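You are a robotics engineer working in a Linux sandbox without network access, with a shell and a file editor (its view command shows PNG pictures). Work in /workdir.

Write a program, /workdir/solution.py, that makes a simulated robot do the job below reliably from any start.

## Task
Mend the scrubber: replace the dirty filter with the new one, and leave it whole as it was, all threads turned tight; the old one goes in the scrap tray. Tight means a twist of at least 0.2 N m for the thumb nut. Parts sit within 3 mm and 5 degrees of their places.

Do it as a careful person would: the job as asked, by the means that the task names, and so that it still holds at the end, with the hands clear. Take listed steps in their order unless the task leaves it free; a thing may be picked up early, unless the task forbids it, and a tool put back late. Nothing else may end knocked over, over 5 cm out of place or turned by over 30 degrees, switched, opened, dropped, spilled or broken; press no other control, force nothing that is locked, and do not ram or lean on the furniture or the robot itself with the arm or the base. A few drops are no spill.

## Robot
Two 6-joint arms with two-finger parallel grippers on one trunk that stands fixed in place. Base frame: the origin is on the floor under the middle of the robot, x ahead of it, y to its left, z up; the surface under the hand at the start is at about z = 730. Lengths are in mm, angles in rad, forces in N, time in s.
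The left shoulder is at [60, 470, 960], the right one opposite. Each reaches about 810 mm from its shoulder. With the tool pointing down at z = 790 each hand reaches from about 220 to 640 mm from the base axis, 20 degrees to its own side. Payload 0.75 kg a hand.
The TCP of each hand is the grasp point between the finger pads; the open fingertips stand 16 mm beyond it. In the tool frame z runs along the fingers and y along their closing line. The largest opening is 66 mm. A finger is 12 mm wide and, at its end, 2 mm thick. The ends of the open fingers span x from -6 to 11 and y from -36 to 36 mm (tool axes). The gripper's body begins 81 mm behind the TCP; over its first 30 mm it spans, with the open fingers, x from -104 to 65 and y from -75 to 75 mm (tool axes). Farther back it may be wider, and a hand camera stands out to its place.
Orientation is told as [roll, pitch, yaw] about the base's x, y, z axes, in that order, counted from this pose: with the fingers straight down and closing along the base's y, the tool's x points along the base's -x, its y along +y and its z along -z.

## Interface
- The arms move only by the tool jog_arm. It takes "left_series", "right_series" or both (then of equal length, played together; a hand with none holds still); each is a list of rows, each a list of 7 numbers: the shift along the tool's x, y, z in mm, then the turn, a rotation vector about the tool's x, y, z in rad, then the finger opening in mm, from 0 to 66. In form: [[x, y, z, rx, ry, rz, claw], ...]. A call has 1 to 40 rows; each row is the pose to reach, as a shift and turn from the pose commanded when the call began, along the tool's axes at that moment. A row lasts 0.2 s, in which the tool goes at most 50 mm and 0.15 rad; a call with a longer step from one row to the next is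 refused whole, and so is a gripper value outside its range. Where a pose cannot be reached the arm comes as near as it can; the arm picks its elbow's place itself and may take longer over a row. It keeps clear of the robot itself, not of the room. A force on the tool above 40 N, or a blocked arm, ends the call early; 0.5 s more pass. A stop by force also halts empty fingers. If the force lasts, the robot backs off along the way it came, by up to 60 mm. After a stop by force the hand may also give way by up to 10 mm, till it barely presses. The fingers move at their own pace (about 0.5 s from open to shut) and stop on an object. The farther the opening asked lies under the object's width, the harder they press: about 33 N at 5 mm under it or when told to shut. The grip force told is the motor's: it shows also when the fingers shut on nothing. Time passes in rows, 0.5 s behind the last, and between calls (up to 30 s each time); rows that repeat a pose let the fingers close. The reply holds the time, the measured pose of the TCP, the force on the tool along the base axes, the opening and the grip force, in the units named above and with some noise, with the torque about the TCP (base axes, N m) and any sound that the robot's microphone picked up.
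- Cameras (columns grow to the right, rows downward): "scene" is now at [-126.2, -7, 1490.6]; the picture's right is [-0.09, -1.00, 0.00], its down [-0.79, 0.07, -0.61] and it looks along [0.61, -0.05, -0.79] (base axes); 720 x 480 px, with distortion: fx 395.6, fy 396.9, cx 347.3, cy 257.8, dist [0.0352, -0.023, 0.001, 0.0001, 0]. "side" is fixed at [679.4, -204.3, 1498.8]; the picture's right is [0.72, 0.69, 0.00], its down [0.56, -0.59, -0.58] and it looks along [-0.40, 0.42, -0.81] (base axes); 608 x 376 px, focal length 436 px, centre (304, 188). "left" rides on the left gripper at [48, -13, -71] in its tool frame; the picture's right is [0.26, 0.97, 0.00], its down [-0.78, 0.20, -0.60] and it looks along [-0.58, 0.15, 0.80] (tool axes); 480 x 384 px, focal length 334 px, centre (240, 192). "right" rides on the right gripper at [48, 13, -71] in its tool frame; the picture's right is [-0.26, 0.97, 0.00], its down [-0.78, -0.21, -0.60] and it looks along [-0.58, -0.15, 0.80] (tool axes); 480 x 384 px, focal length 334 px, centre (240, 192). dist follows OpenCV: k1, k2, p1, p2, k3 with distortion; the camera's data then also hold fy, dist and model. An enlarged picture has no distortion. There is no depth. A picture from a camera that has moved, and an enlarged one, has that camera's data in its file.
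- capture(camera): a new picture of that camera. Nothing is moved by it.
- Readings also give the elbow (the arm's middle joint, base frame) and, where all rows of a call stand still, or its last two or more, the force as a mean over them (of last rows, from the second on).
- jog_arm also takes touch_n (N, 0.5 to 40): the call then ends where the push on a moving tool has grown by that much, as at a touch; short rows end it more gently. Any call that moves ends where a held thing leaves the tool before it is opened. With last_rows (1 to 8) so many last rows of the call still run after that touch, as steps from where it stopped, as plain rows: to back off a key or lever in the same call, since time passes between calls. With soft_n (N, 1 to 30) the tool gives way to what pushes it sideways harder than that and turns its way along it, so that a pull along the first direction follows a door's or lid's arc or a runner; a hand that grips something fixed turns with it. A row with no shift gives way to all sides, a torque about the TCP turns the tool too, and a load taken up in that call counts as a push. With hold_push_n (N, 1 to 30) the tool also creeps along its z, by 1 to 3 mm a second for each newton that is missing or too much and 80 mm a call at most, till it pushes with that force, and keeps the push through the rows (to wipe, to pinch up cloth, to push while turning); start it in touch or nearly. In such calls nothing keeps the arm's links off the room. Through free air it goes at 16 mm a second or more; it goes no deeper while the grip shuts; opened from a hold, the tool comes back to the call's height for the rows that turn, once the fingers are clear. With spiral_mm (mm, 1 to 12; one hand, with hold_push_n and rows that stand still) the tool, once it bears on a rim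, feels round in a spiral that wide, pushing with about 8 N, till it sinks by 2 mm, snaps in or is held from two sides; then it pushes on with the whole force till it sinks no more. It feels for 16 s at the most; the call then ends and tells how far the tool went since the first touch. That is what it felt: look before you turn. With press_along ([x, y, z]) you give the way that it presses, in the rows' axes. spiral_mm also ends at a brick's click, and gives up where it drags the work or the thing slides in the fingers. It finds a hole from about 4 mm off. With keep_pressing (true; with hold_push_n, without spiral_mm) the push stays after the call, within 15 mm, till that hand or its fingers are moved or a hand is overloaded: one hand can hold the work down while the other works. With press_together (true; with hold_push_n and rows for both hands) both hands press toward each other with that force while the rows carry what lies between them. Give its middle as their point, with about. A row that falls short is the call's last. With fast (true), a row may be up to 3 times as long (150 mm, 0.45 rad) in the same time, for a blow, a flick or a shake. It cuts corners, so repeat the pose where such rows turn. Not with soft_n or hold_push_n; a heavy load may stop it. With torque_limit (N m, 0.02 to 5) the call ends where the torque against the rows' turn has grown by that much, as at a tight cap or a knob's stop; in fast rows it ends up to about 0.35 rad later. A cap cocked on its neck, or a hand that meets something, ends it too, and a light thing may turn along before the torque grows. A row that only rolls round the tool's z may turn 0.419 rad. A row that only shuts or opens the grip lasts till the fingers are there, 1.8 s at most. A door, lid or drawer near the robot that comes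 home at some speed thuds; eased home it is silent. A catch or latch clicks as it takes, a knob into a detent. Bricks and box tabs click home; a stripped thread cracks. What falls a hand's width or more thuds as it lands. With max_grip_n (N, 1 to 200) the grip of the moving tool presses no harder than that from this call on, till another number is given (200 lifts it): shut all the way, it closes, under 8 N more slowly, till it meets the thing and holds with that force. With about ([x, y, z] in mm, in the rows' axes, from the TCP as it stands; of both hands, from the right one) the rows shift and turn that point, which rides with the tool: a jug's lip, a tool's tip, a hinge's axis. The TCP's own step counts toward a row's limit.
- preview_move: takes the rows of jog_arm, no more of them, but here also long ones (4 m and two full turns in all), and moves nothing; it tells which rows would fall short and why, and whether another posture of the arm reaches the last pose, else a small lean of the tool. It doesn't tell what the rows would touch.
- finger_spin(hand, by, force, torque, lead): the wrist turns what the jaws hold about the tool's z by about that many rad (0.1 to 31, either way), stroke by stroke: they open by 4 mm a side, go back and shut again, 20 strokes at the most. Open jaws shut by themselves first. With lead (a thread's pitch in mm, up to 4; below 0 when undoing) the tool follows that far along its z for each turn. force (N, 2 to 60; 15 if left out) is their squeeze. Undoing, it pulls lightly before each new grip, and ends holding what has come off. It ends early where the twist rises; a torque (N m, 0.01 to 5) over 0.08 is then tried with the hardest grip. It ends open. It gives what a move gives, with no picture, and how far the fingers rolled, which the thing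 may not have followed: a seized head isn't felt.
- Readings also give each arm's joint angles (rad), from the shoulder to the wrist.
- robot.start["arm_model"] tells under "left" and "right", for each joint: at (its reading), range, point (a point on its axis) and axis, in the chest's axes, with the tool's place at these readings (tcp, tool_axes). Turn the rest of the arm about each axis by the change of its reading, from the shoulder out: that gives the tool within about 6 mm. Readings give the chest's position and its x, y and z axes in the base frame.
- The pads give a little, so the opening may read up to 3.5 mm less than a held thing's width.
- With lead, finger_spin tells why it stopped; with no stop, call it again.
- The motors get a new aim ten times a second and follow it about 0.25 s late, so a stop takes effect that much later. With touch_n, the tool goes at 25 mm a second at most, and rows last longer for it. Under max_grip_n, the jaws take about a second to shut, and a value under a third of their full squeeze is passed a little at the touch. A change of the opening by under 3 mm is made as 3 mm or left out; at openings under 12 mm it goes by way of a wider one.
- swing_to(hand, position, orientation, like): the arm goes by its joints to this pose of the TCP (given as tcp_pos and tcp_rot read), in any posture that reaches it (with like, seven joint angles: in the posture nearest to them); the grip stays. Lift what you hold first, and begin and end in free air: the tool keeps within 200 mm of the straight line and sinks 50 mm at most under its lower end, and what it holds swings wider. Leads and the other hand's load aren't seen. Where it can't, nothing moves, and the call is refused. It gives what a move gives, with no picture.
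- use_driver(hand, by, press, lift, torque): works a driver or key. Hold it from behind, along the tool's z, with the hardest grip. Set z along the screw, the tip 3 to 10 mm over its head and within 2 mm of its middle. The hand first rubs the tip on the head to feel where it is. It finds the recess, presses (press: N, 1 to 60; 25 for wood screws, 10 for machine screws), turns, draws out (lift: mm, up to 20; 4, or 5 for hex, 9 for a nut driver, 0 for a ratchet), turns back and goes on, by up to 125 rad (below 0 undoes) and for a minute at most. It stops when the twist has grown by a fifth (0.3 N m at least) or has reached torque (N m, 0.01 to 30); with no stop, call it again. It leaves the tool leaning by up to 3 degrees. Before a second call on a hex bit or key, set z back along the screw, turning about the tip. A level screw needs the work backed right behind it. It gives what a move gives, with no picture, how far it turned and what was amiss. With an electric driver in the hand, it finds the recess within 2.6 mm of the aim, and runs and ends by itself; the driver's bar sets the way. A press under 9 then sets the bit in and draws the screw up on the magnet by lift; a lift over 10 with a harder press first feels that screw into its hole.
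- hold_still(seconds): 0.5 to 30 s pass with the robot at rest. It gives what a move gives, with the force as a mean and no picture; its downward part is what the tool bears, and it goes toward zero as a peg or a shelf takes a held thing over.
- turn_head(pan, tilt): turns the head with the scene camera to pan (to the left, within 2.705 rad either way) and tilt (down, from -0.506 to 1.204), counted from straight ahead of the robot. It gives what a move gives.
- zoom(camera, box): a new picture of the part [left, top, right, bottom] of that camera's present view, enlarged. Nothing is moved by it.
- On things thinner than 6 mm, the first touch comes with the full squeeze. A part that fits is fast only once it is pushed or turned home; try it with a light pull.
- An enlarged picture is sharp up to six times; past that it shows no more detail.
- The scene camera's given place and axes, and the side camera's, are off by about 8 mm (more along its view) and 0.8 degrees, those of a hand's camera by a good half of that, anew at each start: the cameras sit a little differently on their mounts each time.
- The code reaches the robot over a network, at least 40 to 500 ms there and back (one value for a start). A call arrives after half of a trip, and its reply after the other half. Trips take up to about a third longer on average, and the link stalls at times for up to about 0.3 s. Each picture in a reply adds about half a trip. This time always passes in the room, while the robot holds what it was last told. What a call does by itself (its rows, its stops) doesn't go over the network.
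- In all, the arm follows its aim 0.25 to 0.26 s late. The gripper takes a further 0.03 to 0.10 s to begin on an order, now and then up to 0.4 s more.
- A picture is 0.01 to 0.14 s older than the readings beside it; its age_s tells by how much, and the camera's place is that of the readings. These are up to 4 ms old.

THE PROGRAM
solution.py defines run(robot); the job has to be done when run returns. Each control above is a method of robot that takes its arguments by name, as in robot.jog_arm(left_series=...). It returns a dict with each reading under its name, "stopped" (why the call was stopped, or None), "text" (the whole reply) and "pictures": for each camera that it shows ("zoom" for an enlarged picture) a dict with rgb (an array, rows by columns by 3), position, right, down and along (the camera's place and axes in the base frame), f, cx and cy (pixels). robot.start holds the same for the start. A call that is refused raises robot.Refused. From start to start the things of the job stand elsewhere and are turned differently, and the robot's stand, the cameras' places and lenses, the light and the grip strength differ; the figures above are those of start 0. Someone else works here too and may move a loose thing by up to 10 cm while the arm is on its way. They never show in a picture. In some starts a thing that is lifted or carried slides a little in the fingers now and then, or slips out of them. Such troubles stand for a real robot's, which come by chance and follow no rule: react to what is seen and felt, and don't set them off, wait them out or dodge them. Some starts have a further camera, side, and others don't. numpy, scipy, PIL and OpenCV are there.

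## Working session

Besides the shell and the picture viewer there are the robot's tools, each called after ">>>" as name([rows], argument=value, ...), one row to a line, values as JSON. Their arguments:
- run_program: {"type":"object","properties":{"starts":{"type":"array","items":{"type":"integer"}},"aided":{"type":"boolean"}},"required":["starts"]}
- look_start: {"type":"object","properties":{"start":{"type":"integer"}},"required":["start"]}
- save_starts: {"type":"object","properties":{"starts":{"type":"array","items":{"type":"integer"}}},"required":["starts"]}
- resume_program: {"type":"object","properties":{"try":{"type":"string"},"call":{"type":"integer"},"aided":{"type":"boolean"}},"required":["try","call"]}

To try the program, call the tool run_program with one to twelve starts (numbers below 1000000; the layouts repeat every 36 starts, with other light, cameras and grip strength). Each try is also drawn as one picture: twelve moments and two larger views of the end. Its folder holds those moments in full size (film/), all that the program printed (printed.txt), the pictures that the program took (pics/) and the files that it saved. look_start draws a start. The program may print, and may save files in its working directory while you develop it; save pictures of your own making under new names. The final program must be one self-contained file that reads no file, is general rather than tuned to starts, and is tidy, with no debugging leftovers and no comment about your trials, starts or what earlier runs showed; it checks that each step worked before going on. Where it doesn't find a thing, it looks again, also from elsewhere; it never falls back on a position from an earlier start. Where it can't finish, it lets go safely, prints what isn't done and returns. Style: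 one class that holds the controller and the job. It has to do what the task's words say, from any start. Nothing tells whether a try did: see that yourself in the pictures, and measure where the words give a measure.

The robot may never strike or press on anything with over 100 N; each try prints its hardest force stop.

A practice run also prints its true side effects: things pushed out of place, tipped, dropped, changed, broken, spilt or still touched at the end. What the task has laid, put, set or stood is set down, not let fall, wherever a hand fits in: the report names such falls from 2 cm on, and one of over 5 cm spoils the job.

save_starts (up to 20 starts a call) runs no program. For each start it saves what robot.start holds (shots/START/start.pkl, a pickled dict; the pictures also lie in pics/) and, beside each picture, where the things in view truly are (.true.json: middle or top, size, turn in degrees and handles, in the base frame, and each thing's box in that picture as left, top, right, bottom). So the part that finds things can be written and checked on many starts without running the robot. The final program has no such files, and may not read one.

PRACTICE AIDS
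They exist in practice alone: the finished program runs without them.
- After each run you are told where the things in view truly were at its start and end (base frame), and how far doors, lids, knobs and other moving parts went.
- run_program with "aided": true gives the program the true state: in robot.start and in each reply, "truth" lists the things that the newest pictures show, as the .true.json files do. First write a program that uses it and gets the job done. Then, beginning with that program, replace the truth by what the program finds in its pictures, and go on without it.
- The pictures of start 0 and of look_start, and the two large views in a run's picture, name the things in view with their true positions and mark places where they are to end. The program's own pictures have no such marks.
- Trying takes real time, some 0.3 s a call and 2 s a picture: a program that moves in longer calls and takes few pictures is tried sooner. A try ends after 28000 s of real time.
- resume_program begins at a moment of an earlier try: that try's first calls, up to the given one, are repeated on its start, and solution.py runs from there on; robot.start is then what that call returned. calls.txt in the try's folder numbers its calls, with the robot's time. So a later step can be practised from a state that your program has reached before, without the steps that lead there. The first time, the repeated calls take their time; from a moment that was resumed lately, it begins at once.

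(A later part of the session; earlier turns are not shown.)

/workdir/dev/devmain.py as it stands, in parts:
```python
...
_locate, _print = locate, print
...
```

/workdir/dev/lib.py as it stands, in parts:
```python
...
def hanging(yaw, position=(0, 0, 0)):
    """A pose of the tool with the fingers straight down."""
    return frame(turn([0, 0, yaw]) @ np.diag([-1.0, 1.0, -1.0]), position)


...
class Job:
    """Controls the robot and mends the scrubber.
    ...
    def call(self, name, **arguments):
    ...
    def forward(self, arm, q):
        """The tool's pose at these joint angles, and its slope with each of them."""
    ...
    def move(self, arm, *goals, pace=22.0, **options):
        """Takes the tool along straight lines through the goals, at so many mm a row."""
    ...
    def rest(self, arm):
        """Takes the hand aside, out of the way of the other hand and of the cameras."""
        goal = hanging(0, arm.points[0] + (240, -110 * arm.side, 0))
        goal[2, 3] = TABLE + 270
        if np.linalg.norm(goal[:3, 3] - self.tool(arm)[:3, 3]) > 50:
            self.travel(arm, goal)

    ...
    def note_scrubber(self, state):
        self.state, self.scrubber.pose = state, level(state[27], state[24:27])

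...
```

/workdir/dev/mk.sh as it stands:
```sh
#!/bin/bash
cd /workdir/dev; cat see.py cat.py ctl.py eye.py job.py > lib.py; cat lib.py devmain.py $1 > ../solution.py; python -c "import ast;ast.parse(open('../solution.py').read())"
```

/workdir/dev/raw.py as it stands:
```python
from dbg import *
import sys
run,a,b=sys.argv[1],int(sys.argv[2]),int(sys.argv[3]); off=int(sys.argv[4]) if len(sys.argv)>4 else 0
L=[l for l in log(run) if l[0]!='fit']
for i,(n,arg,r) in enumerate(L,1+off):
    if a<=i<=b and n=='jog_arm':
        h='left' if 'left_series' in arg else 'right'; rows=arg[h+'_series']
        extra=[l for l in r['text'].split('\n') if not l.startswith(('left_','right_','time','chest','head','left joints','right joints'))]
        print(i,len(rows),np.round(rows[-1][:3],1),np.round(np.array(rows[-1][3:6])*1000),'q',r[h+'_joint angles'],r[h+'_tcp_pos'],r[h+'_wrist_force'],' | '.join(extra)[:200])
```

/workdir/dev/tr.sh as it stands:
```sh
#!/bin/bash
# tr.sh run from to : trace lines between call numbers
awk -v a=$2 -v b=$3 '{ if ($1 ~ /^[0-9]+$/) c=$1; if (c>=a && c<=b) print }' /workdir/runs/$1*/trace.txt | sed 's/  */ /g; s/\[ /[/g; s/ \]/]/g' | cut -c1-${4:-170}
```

```bash
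cd /workdir/runs && head -14 016_start100/printed.txt; cd ../dev; python raw.py 016_start100 26 33
```

```text
start 1011 468 1681 12 z 896.6 r 5.58 tau 1.52 2.48 2.41
one row 1 1030 438 1696 -387 z 894.7 r 4.41 tau -0.99 -1.09 -0.85
one row 1 1035 419 1709 -778 z 896.9 r 3.76 tau 1.19 1.96 2.0
one row 1 1037 421 1708 -1178 z 895.6 r 3.83 tau 1.35 2.0 1.94
one row 1 1041 410 1711 -1582 z 896.1 r 3.46 tau -1.15 -1.08 -0.72
one row 1 1042 422 1703 -1979 z 892.4 r 3.86 tau -0.82 -0.84 -0.62
one row -1 1042 415 1710 -1599 z 894.3 r 3.62 tau -0.82 -1.04 -0.91
one row -1 1044 443 1691 -1201 z 885.1 r 4.60 tau -0.62 -1.1 -1.13
one row -1 1042 420 1708 -803 z 892.9 r 3.80 tau -0.09 -0.36 -0.45
one row -1 1045 460 1683 -400 z 879.5 r 5.25 tau -0.87 -1.87 -2.03
one row -1 1041 417 1712 -2 z 894.4 r 3.69 tau 0.34 0.39 0.35
6 rows 1 1042 449 1688 -2379 z 884.4 r 4.83 tau 0.44 0.34 0.13
6 rows -1 1040 428 1707 5 z 891.6 r 4.06 tau 1.11 1.5 1.37
6 rows -1 1040 424 1702 2398 z 892.3 r 3.94 tau 0.29 0.5 0.51Traceback (most recent call last):
  File "/workdir/dev/raw.py", line 4, in <module>
    L=[l for l in log(run) if l[0]!='fit']
                  ~~~^^^^^
  File "/workdir/dev/dbg.py", line 17, in log
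    def log(run): return pickle.load(open(glob.glob('/workdir/runs/%s*/log.pkl'%run)[0],'rb'))
                                          ~~~~~~~~~~~~~~~~~~~~~~~~~~~~~~~~~~~~~~~~~~^^^
IndexError: list index out of range
```

```bash
cd /workdir/dev && ./tr.sh 014_start79 5 24 | grep sight; cat > e9.py <<'E'


def run(robot):
    j = Job(robot); a = j.left
    j.note_scrubber(np.r_[np.zeros(24), 430, 35, 739, -np.pi / 2])
    out = np.array([320, -506, 0]) / 598.7
    def show(tag):
        pose, J = j.forward(a, a.q)
        extra = [l for l in j.reply['text'].split('\n') if not l.startswith(('left_', 'right_', 'time', 'chest', 'head', 'left joints', 'right joints'))]
        _print(tag, *np.round(a.q[[1, 2, 4]] * 1e3).astype(int), 'z %.1f r %.1f lean %.1f' % (pose[2, 3], (pose[:3, 3] - a.points[0]) @ out, np.degrees(pose[:3, 2] @ out)), ' '.join(extra)[:70])
    def rows(rs): j.call('jog_arm', left_series=[[*map(float, r), 66] for r in rs])
    def go(v, n=2): v = R.T @ v; rows([[*(v * (i + 1) / n), 0, 0, 0] for i in range(n)])
    def rolls():
        for s in (1, -1, -1, 1): rows([[0, 0, 0, 0, 0, 2.4 * s * (i + 1) / 6] for i in range(6)]); show(' roll')
    j.rest(j.right)
    p = np.r_[(a.points[0] + out * 586)[:2], 846]; R = hanging(-1.0)[:3, :3]
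    j.move(a, hanging(-1.0, p + (0, 0, 100)), hanging(-1.0, p)); show('start'); rolls()
    for k in range(6): go(out * 3); show('out')
    rolls()
    for k in range(2): go(out * 4); show('out')
    rolls()
    for s in (1, -1):
        for k in range(4): go(np.array([0, 0, 4.0 * s])); show('z %d' % s)
    rolls()
    go(-out * 40, 4); show('back')
E
./mk.sh e9.py
```

```text
7 t15 sight left True #3 0.65 [5.7 -3.5 2. -2.7 -4.3 5.3] s4 [437.6 40.1 738.9] -90.3 [11 2 11 -85 12 -88] 
9 t19 sight left True #4 0.75 [-4.6 -5. -1.9 -0.1 -0.2 0.4] s3 [437.7 39.5 738.7] -90.0 [12 36 -57 -88 46 -88] 
11 t24 sight left True #5 0.63 [-1.1 -0.5 -0.8 0.2 -0. 0.1] s3 [435.6 39.3 738.9] -89.1 [15 34 -55 -87 47 -72] 
14 t34 sight right True #6 0.80 [2.9 6.2 -6.1 3.3 -2.1 -2.1] s5 [430.7 35.2 738.9] -89.9 [-29 -3 -9 64 22 -46] 
16 t37 sight right True #7 0.73 [-0.8 -0.5 -1.5 -0.2 -0. -0.2] s4 [430.3 35.2 738.8] -90.3 [-27 -9 0 61 19 -39] 
23 t54 sight left True #13 0.68 [1.1 0.2 0.4 -0.1 -0.1 0.1] s1 [430. 34.4 738.8] -90.2 [27 32 -51 -87 45 -77] 
```

>>> run_program(starts=[100], aided=true)

```text
start 100: the program ran to its end; ended at 56 s after 35 calls; force stops 0; side effects: none; picture: runs/017_start100/film.png
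truly, at the start (base frame, mm): filter middle [506.0, -44.0, 748.0], turned 81.0 degrees; carbon cartridge middle [480.0, 85.0, 796.0], turned -90.0 degrees; scrubber fan middle [480.0, 85.0, 815.0], turned -90.0 degrees; thumb nut middle [480.0, 121.0, 829.0], turned -90.0 degrees; thumb nut middle [480.0, 49.0, 829.0], turned -90.0 degrees; dirty filter middle [480.0, 85.0, 776.0], turned -90.0 degrees; scrap top [500.0, 250.0, 743.0], turned -90.0 degrees; air scrubber base middle [480.0, 85.0, 785.0], turned -90.0 degrees; cleaning caddy middle [425.0, -271.0, 747.0], turned -90.0 degrees; air scrubber project board middle [545.0, 85.0, 737.0], turned -90.0 degrees; round dusting brush middle [602.0, -215.0, 773.0], turned -90.0 degrees; pump spray bottle middle [390.0, 367.0, 785.0], turned -90.0 degrees; adhesive cap middle [322.0, 365.0, 742.0], turned -90.0 degrees; scrap tray middle [500.0, 250.0, 751.0], turned -90.0 degrees; bed adhesive stick middle [390.0, 433.0, 773.0], turned -90.0 degrees; spray cap middle [322.0, 425.0, 743.0], turned -90.0 degrees
truly, at the end (base frame, mm): filter middle [506.0, -44.0, 748.0], turned 81.0 degrees; carbon cartridge middle [480.0, 85.0, 796.0], turned -90.0 degrees; scrubber fan middle [480.0, 85.0, 815.0], turned -90.0 degrees; thumb nut middle [480.0, 121.0, 829.0], turned -90.0 degrees; thumb nut middle [480.0, 49.0, 829.0], turned -90.0 degrees; dirty filter middle [480.0, 85.0, 776.0], turned -90.0 degrees; scrap top [500.0, 250.0, 743.0], turned -90.0 degrees; air scrubber base middle [480.0, 85.0, 785.0], turned -90.0 degrees; air scrubber project board middle [545.0, 85.0, 737.0], turned -90.0 degrees; cleaning caddy middle [425.0, -271.0, 747.0], turned -90.0 degrees; scrap tray middle [500.0, 250.0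, 751.0], turned -90.0 degrees; fan lead plug middle [288.0, -489.0, 735.0], turned 180.0 degrees; motor lead plug middle [332.0, -513.0, 735.0], turned 180.0 degrees; switch lead plug middle [376.0, -497.0, 735.0], turned 180.0 degrees; round dusting brush middle [602.0, -215.0, 773.0], turned -90.0 degrees; motor lead plug middle [488.0, -457.0, 735.0], turned -90.0 degrees
start 1044 593 1515 z 839.9 r 586.6 lean -0.5 
 roll 1046 609 1505 z 833.9 r 584.7 lean -1.1 
 roll 1052 602 1512 z 832.3 r 584.1 lean -1.3 
 roll 1053 614 1500 z 828.4 r 583.7 lean -1.5 
 roll 1052 607 1506 z 830.6 r 584.1 lean -1.3 
out 1062 574 1525 z 834.6 r 586.5 lean -1.1 
out 1091 518 1552 z 834.2 r 589.4 lean -1.1 
out 1129 445 1587 z 834.0 r 593.0 lean -1.0 
out 1178 346 1637 z 834.2 r 595.7 lean -1.1 
out 1202 297 1662 z 834.4 r 596.7 lean -1.1 
out 1220 264 1675 z 833.5 r 597.4 lean -1.0 
 roll 1216 309 1652 z 822.2 r 594.4 lean -2.1 
 roll 1216 321 1644 z 818.6 r 593.8 lean -2.3 
 roll 1216 283 1665 z 830.0 r 596.8 lean -1.3 
 roll 1223 253 1679 z 834.8 r 598.3 lean -0.7 
out 1221 257 1675 z 834.5 r 598.7 lean -0.6 left hand out of reach, approached as far as the arm can: row 2 (row 2
out 1223 255 1676 z 834.4 r 598.6 lean -0.6 
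 roll 1223 272 1662 z 829.2 r 598.4 lean -0.9 
 roll 1223 260 1667 z 832.8 r 599.4 lean -0.5 
 roll 1228 250 1672 z 832.6 r 599.6 lean -0.5 
 roll 1231 246 1674 z 832.1 r 599.4 lean -0.5 
z 1 1247 214 1693 z 832.4 r 599.1 lean -0.6 
z 1 1254 199 1705 z 832.4 r 598.3 lean -0.9 
z 1 1256 195 1713 z 832.3 r 597.2 lean -1.2 
z 1 1256 195 1719 z 832.2 r 595.8 lean -1.6 
z -1 1256 195 1719 z 832.2 r 595.7 lean -1.6 
z -1 1256 196 1713 z 832.2 r 596.9 lean -1.3 
z -1 1251 206 1705 z 832.1 r 597.5 lean -1.1 
z -1 1234 236 1688 z 833.3 r 598.0 lean -0.9 
 roll 1222 276 1665 z 828.8 r 597.3 lean -1.2 
 roll 1214 349 1623 z 811.7 r 593.0 lean -2.5 
 roll 1208 325 1639 z 822.4 r 595.4 lean -1.8 
 roll 1210 318 1641 z 823.4 r 596.1 lean -1.5 
back 922 915 1347 z 815.5 r 556.1 lean -2.4
```

```bash
cd /workdir/dev && ls && cat cat.py && cat ctl.py
```

```text
an1.py
an2.py
an3.py
an4.py
an5.py
base.py
c2.py
c3.py
cat.py
col.py
ctl.py
dbg.py
devmain.py
e1.py
e2.py
e3.py
e4.py
e5.py
e6.py
e7.py
e8.py
e9.py
ed.py
eye.py
fing.py
job.py
kin.py
lib.py
m.py
mk.sh
old
raw.py
see.py
t1.py
t2.py
t3.py
t4.py
t5.py
t6.py
tr.sh
v1
v2
vis.py


TABLE = 730
STUD, STUD_TOP = 36, 92
PITCH, THREAD = 1.0, 6.0
BRACKETS = (0, 68, 50, 1)
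WOOD = (4.6, 0.25, 0.26)
NEAR, FAR, ASKEW = (3, 3, 3, 0.02, 0.02, 0.04), (10, 10, 5, 0.03, 0.03, 0.1), (12, 12, 10, 0.25, 0.2, 0.15)
DABS = np.r_[0, 1.3 * np.exp(2j * np.pi * np.array([0, 3, 1, 4, 2, 5]) / 6), 2.6 * np.exp(2j * np.pi * np.arange(0, 30, 3) / 10)]
STROKE, LIGHT, TIGHT = 2.75, 10, 0.31


def disc(r, x=0):
    return x, r, r, r


def catalogue():
    """The things of the job, each with its origin in the middle of its underside.

    An outline (x, a, b, r) is a rounded rectangle. A shape has solids (an outline between two heights) and marks (an
    outline at one height). A tone is a brightness and two tints, as logarithms and counted from the board's wood.
    A wish is the place, counted from the scrubber, where a thing is best set aside.
    """
    def thing(name, face, window, height, tone, solids, marks, share=0.5, depth=0, wish=None):
        return SimpleNamespace(name=name, face=face, window=window, height=height, tone=tone, share=share, depth=depth,
                               shape=dict(solids=solids, marks=marks), width=2 * face[2], round=face[1] == face[2],
                               wish=wish, pose=None, lost=False, stud=None, rise=0.0)

    def slab(name, window, height, depth, tone, wish):
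        marks = [(*mark, height) for mark in (window, disc(3.5, -STUD), disc(3.5, STUD))]
        return thing(name, block, window, height, tone, [(*block, 0, height)], marks, 0.5, depth, wish)

    def nut(name, wish):
        return thing(name, disc(12.7), disc(2), 13, (-0.25, 0.03, 0.76), [(*disc(12.7), 4, 13)], [(*disc(3.3), 13)], 0.3, 7.5, wish)

    block, pane, rim, orange = (0, 46, 27, 4), (0, 27, 23, 0.5), (0, 67, 51, 8), (0.04, 0.25, 0.76)
    slots = [(x, 2, 21, 0.5, 28) for x in range(-24, 25, 8)]
    return (thing('scrubber', block, disc(23), 84, orange, [(0, 56, 38, 4, 0, 4), (*block, 4, 28)], slots, 0.45),
            thing('scrap tray', rim, disc(1), 24, (-0.28, 1.0, -0.17), [(*rim, 0, 24)], [], 0.4),
            slab('dirty filter', pane, 18, 12, (0, -0.04, 0.08), (45, -135)),
            slab('new filter', pane, 18, 12, (0.8, -0.24, -0.24), (45, -135)),
            slab('cartridge', pane, 22, 14, (0, -0.24, -0.23), (-98, -112)),
            slab('fan', disc(23), 16, 10.5, orange, (-180, -112)),
            nut('left nut', (-30, -135)), nut('right nut', (-30, -90)))


def at_height(thing, pose, eye, z):
    """The pose moved along the eye's line of sight to this height: a small thing's size tells its distance badly."""
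    ray = apply(pose, (0, 0, thing.height)) - eye[:3, 3]
    return shift(*ray * (z - pose[2, 3]) / ray[2]) @ pose


def skin(thing):
    """Points round the bottom and the top of a thing."""
    return np.vstack([ring(*thing.face, z, 8.0)[:, :3] for z in (0, thing.height)])


JOINTS = [0, 1, 3, 4, 5, 6]
PLAY = np.array([2.5, 20, 5, 2.5, 4, 3]) * 1e-3
DEAD = np.array([0.6, 1.5, 2.0, 1.5, 1.5, 2.5]) * 1e-3
BEND = 0.14
TIP = 16.3


def finger_corners(gap, side, back):
    """The four corners of a finger's cross section, so far behind its tip (tool frame)."""
    inner, outer = gap / 2 + 0.092 * back, gap / 2 + 2.2 + 0.42 * back
    return np.array([(x, side * y, TIP - back) for x in (-1.64 - 0.343 * back, 8.08 + 0.206 * back) for y in (inner, outer)])


def hand_points(gap):
    """Points on the fingers and on the underside of the gripper's body (tool frame)."""
    body = grid(84, 75, 12).reshape(-1, 3) + (-20, 0, -81)
    body[body[:, 0] < -50, 2] -= 14
    return np.vstack([body] + [finger_corners(gap, side, back) for side in (-1, 1) for back in range(0, 81, 8)])


def finger_edges(gap):
    """The fingers' outline as their camera sees it, with the background on the left of each tangent."""
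    rows = []
    for side in (-1, 1):
        tip = finger_corners(gap, side, 0)
        for a, b, n in ((finger_corners(gap, side, 32)[0], tip[0], 20), (tip[0], tip[2], 10), (tip[3], finger_corners(gap, side, 16)[3], 16)):
            rows += [[*(a + (b - a) * t), *(side * (b - a) / np.linalg.norm(b - a))] for t in np.linspace(0.12, 0.9, n)]
    return np.array(rows)


def camera_mount(picture, told, gap):
    """How a hand's camera truly sits on its mount, found from the outline of the black fingers."""
    edges = finger_edges(gap)
    grey = np.sqrt(picture['rgb'].astype(np.float32).max(2))
    dark = dict(picture, rgb=np.repeat(np.clip(grey, 0, 10.5)[..., None] * 24, 3, 2))
    rng, best, spread = np.random.default_rng(0), np.zeros((1, 3)), np.array([4.5, 3.5, 5.0])
    for blur in (10, 7, 5, 3.5, 2.5, 1.5):
        soft = cv2.GaussianBlur(dark['rgb'][..., 0], (0, 0), blur / 1.5)
        offsets = best[rng.integers(len(best), size=2500)] + rng.normal(size=(2500, 3)) * (spread if blur == 10 else blur / 5)
        points = (edges[:, :3] - told[:3, 3] - offsets[:, None]) @ told[:3, :3]
        uv = pixels(picture, points)
        along = pixels(picture, points + 0.1 * edges[:, 3:] @ told[:3, :3]) - uv
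        normal = along[..., ::-1] * (1, -1) / np.linalg.norm(along, axis=2, keepdims=True) * blur
        a, b = (cv2.remap(soft, (uv + k * normal).astype(np.float32), None, cv2.INTER_LINEAR, borderMode=cv2.BORDER_REPLICATE) for k in (-1, 1))
        best = offsets[np.argsort(-(b - a).mean(1))[:40]]
    guess = inv(frame(told[:3, :3], told[:3, 3] + best[0]))
    return inv(refine(dark, guess, edges, guess, np.repeat([5, 0.006], 3), (4, 3, 2, 2)).pose)


class Job:
    """Controls the robot and mends the scrubber.

    A step that goes wrong raises InterruptedError and is taken up again; RuntimeError gives the job up.
    """

    def __init__(self, robot):
        self.robot, self.reply = robot, robot.start
        self.things = catalogue()
        self.scrubber, self.tray, self.old, self.new, self.cartridge, self.fan, *self.nuts = self.things
        self.layers = [self.old, self.cartridge, self.fan]
        self.nuts[0].stud, self.nuts[1].stud = -STUD, STUD
        # The state: for each arm the errors of six joints and of its camera's mount, then the scrubber's x, y, z and yaw.
        arm_doubts = [0.02, 0.04, 0.06, 0.06, 0.06, 0.08, 0.4, 0.4, 0.4, 0.005, 0.005, 0.005]
        self.state = np.r_[np.zeros(26), TABLE + 9, 0]
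        self.doubt = np.diag(np.r_[arm_doubts, arm_doubts, 12, 12, 3, 0.03] ** 2)
        self.arms = self.left, self.right = self.arm_from_model('left', 1, 0), self.arm_from_model('right', -1, 12)
        self.scene, self.camera_shifts, self.stud_shift = None, {}, 0j

    # The arms

    def arm_from_model(self, hand, side, index):
        model, chest = self.reply['arm_model'][hand], np.array(self.reply['chest position'])
        axes, at = np.array(model['axis'])[JOINTS], np.array(model['at'])[JOINTS]
        points = np.array(model['point'])[JOINTS] + chest
        upper, fore = points[2] - points[1], points[4] - points[2]
        told = np.array([[0.256 * side, -0.776, -0.577], [0.967, 0.2055 * side, 0.153 * side], [0, -0.597, 0.803]])
        told = frame(Rotation.from_matrix(told).as_matrix(), (48, -12.8 * side, -71))
        return SimpleNamespace(
            hand=hand, side=side, index=index, at=at, q=at.copy(), aim=at.copy(), gap=66.0, points=points,
            limits=np.array(model['range'])[JOINTS], axes=axes / np.linalg.norm(axes, axis=1)[:, None],
            home=frame(Rotation.from_matrix(np.array(model['tool_axes']).T).as_matrix(), model['tcp'] + chest),
            straight=at[2] - np.arccos(upper @ fore / np.linalg.norm(upper) / np.linalg.norm(fore)),
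            load=None, held=None, opening=66.0, told_mount=told,
            mount=camera_mount(self.reply['pictures'][hand], told, self.reply[hand + '_finger_gap']))

    def call(self, name, **arguments):
        reply = getattr(self.robot, name)(**arguments)
        if 'left_tcp_pos' in reply:
            self.reply = reply
            for arm in self.arms:
                turned = Rotation.from_euler('xyz', self.read(arm, 'tcp_rot')).as_matrix()
                arm.q = self.joints_for(arm, frame(turned, self.read(arm, 'tcp_pos')) @ hanging(0),
                                        np.array(self.read(arm, 'joint angles'))[JOINTS], 0.001)
        return reply

    def read(self, arm, name):
        return self.reply[f'{arm.hand}_{name}']

    def joints_for(self, arm, read, angles, doubt):
        """Joint angles made finer by the tool's pose that was read with them."""
        pose, slope = self.forward(arm, angles)
        weight = np.repeat([1 / 0.2, 1 / 0.001], 3)
        slope = slope * weight[:, None]
        return angles + np.linalg.solve(slope.T @ slope + np.eye(6) / doubt ** 2, slope.T @ (misfit(read, pose) * weight))

    def forward(self, arm, q):
        """The tool's pose at these joint angles, and its slope with each of them."""
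        chain, lines = np.eye(4), []
        for point, axis, rotation in zip(arm.points, arm.axes, turn(arm.axes * (q - arm.at)[:, None])):
            lines.append((apply(chain, point), chain[:3, :3] @ axis))
            chain = chain @ frame(rotation, point - rotation @ point)
        pose = chain @ arm.home
        points, axes = np.array(lines).transpose(1, 0, 2)
        return pose, np.c_[np.cross(axes, pose[:3, 3] - points), axes].T

    def bias(self, arm):
        return self.state[arm.index:arm.index + 6]

    def tool(self, arm, q=None):
        """Where the tool truly is at these joint readings."""
        return self.forward(arm, (arm.q if q is None else q) + self.bias(arm))[0]

    def inverse(self, arm, goal, q):
        """Joint readings near q that bring the tool to the goal; where the arm is too short, the tool leans outward."""
        weight, bias = np.repeat([1.0, 20.0], 3), self.bias(arm)
        low, high = arm.limits[:, 0] + 0.045, arm.limits[:, 1] - 0.045
        low[2], low[5], high[5] = arm.straight + BEND, -9, 9
        q = np.clip(q, low, high)
        for _ in range(40):
            pose, slope = self.forward(arm, q + bias)
            step = lsq_linear(np.r_[slope * weight[:, None], 0.3 * np.eye(6)], np.r_[misfit(goal, pose) * weight, np.zeros(6)],
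                              (np.maximum(low - q, -0.3), np.minimum(high - q, 0.3)), 'bvls').x
            q = q + step
            if abs(step).max() < 2e-5:
                break
        return q

    def posture(self, arm, goal):
        """Joint readings for a goal anywhere over the table."""
        way = goal[:2, 3] - arm.points[0, :2]
        first = arm.home[:2, 3] - arm.points[0, :2]
        swing = np.arctan2(way[1], way[0]) - np.arctan2(first[1], first[0])
        q = arm.at + np.r_[swing * arm.axes[0, 2], 0, 0, 0, 0, (yaw_of(goal) - yaw_of(arm.home) - swing) * arm.axes[5, 2]]
        q[5] = wrapped(q[5])
        q = self.inverse(arm, goal, q)
        q[5] = np.clip(wrapped(q[5]), *(arm.limits[5] * 0.98))
        return q

    def play_rows(self, arm, aims, **options):
        """Sends aims (poses from the present command), split where they are too far apart for a row."""
        poses = [np.eye(4)]
        for aim in aims:
            start, way = poses[-1], misfit(aim, poses[-1])
            longest = 0.14 if way[:5] @ way[:5] > 1e-12 else 0.41
            count = int(max(np.linalg.norm(way[:3]) / 45, np.linalg.norm(way[3:]) / longest)) + 1
            poses += [nudged(start, way * (i + 1) / count) for i in range(count)]
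        for i in range(0, len(poses) - 1, 40):
            part = [inv(poses[i]) @ pose for pose in poses[i + 1:i + 41]]
            rows = np.round([[*p[:3, 3], *turn_of(p[:3, :3]), arm.gap] for p in part], 4).tolist()
            stopped = self.call('jog_arm', **{arm.hand + '_series': rows}, **options)['stopped']
            if stopped:
                arm.aim = arm.q.copy()
            if arm.load and self.read(arm, 'finger_gap') < arm.load.width - 9:
                thing = self.release(arm)
                thing.lost = True
                raise InterruptedError(f'the {thing.name} slipped out of the hand')
            if stopped and not options.keys() & {'touch_n', 'torque_limit'}:
                raise InterruptedError(f'the {arm.hand} hand was stopped')
            if stopped:
                return False
        return True

    def drive(self, arm, path, pressing=False, **options):
        """Runs through joint readings; each joint is led by the play of its friction so that it keeps to them."""
        before, mark, lead, aims = arm.q, arm.q, arm.aim - arm.q, []
        origin = inv(self.forward(arm, arm.aim)[0])
        for q in path:
            moved = abs(q - mark) > DEAD
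            lead, mark = np.where(moved, np.sign(q - mark) * PLAY, lead), np.where(moved, q, mark)
            aims.append(origin @ self.forward(arm, q + lead)[0])
        if not self.play_rows(arm, aims + aims[-1:], **options):
            return False
        arm.aim = path[-1] + lead
        if not pressing:
            slid = np.sign(lead) * (arm.q - before) > 0.003
            arm.aim = arm.q + np.clip(np.where(slid, lead, arm.aim - arm.q), -PLAY, PLAY)
        return True

    def move(self, arm, *goals, pace=22.0, **options):
        """Takes the tool along straight lines through the goals, at so many mm a row."""
        path = [arm.q]
        for goal in goals:
            first, last = path[-1], self.posture(arm, goal)
            start, end = self.tool(arm, first)[:3, 3], self.tool(arm, last)[:3, 3]
            count = int(max(np.linalg.norm(end - start) / pace, abs(last - first).max() / 0.12)) + 1
            for t in np.arange(1, count + 1) / count:
                q = first + t * (last - first)
                path.append(self.inverse(arm, frame(self.tool(arm, q)[:3, :3], start + t * (end - start)), q))
            path.append(last)
        return self.drive(arm, path[1:-1], **options)

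    def bear(self, arm, share=0.6):
        """Leads the shoulder downward within its play, so that the hand neither lifts nor falsely feels a touch."""
        aim = arm.aim.copy()
        aim[1] = arm.q[1] + share * PLAY[1]
        if aim[1] > arm.aim[1] + 0.005:
            self.play_rows(arm, [inv(self.forward(arm, arm.aim)[0]) @ self.forward(arm, aim)[0]])
            arm.aim = aim

    def lower(self, arm, goal, touch=6, pace=1.5):
        """Goes down toward the goal until something is touched."""
        self.bear(arm)
        self.move(arm, goal, pace=pace, pressing=True, touch_n=touch)

    def dab(self, arm, goal, depth, yaw):
        """Goes down through the goal until something is touched, by the shoulder alone, which keeps best to its way."""
        q = self.posture(arm, goal)
        down = np.eye(6)[1] / -self.forward(arm, q)[1][2, 1]
        self.settle(arm, self.tool(arm, q - 5.5 * down), 2, 2.2, 0.03, 0.015)
        self.bear(arm)
        above = (q - arm.q)[1] / down[1]
        self.settle(arm, self.tool(arm, q - above * down), 0.45, 3, yaw, 0.018)
        self.drive(arm, [arm.q + down * way for way in np.arange(1.5, above + depth + 1, 1.5)], pressing=True, touch_n=6)

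    def travel(self, arm, goal):
        """Goes to the goal over the top of all that stands on the way."""
        tool, (x, y, z) = self.tool(arm), self.state[24:27]
        if np.linalg.norm(goal[:2, 3] - tool[:2, 3]) < 40 and abs(self.posture(arm, goal)[5] - arm.q[5]) < 0.3:
            return self.move(arm, goal, pace=14)
        passes = np.linalg.norm(np.linspace(tool[:2, 3], goal[:2, 3]) - (x, y), axis=1).min() < 130
        safe = z + (138 if passes else 80)
        up, over = ([shift(z=safe - pose[2, 3]) @ pose] if pose[2, 3] < safe - 4 else [] for pose in (tool, goal))
        return self.move(arm, *up, *over, goal)

    def rest(self, arm):
        """Takes the hand aside, out of the way of the other hand and of the cameras."""
        goal = hanging(0, arm.points[0] + (240, -110 * arm.side, 0))
        goal[2, 3] = TABLE + 270
        if np.linalg.norm(goal[:3, 3] - self.tool(arm)[:3, 3]) > 50:
            self.travel(arm, goal)

    def shortfall(self, arm, goal):
        """By about how many mm the goal is out of the arm's reach."""
        off = misfit(goal, self.tool(arm, self.posture(arm, goal)))
        return max(np.linalg.norm(off[:3]) + 250 * np.linalg.norm(off[3:]) - 4, 0)

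    def settle(self, arm, goal, across=0.8, height=1.5, yaw=0.008, lean=0.02, tries=10):
        """Brings the tool to the goal, at the last with the lighter joints alone; tells whether it got there."""
        goal = self.tool(arm, self.posture(arm, goal))
        for _ in range(tries):
            pose, slope = self.forward(arm, arm.q + self.bias(arm))
            off = misfit(goal, pose)
            if np.linalg.norm(off[:3]) > 12 or np.hypot(*off[3:5]) > lean or abs(off[5]) > 0.1:
                self.move(arm, goal, pace=8)
            elif np.hypot(*off[:2]) > across or abs(off[2]) > height or abs(off[5]) > yaw:
                lift = abs(off[2]) > height
                weight = np.array([3, 3, 3 * lift, 60, 60, 200])
                slope = slope * weight[:, None] * [1, lift, 0, 1, 1, 1]
                step = np.linalg.solve(slope.T @ slope + np.eye(6) * 400, slope.T @ (off * weight))
                self.drive(arm, [arm.q + step * 0.4, arm.q + step * 0.8])
            else:
                return True
        return False

    def grip(self, arm, gap):
        arm.gap = gap
        self.play_rows(arm, [np.eye(4)], max_grip_n=200)
        return self.read(arm, 'finger_gap')

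    def release(self, arm):
        """Notes that the hand's load is loose from now on, where the hand had it."""
        thing, arm.load = arm.load, None
        thing.pose = self.tool(arm) @ arm.held
        return thing

    def roll(self, arm, to, gap, pace=0.4, **options):
        """Sets the fingers, then turns the last joint alone to this reading; tells whether it got there."""
        by, first = to - arm.q[5], [np.eye(4)] * (gap != arm.gap)
        count = int(abs(by) / pace) + 1
        arm.gap = gap
        done = self.play_rows(arm, first + [level(-by * (i + 1) / count) for i in range(count)], **options)
        arm.aim[5] = arm.q[5]
        return done
```

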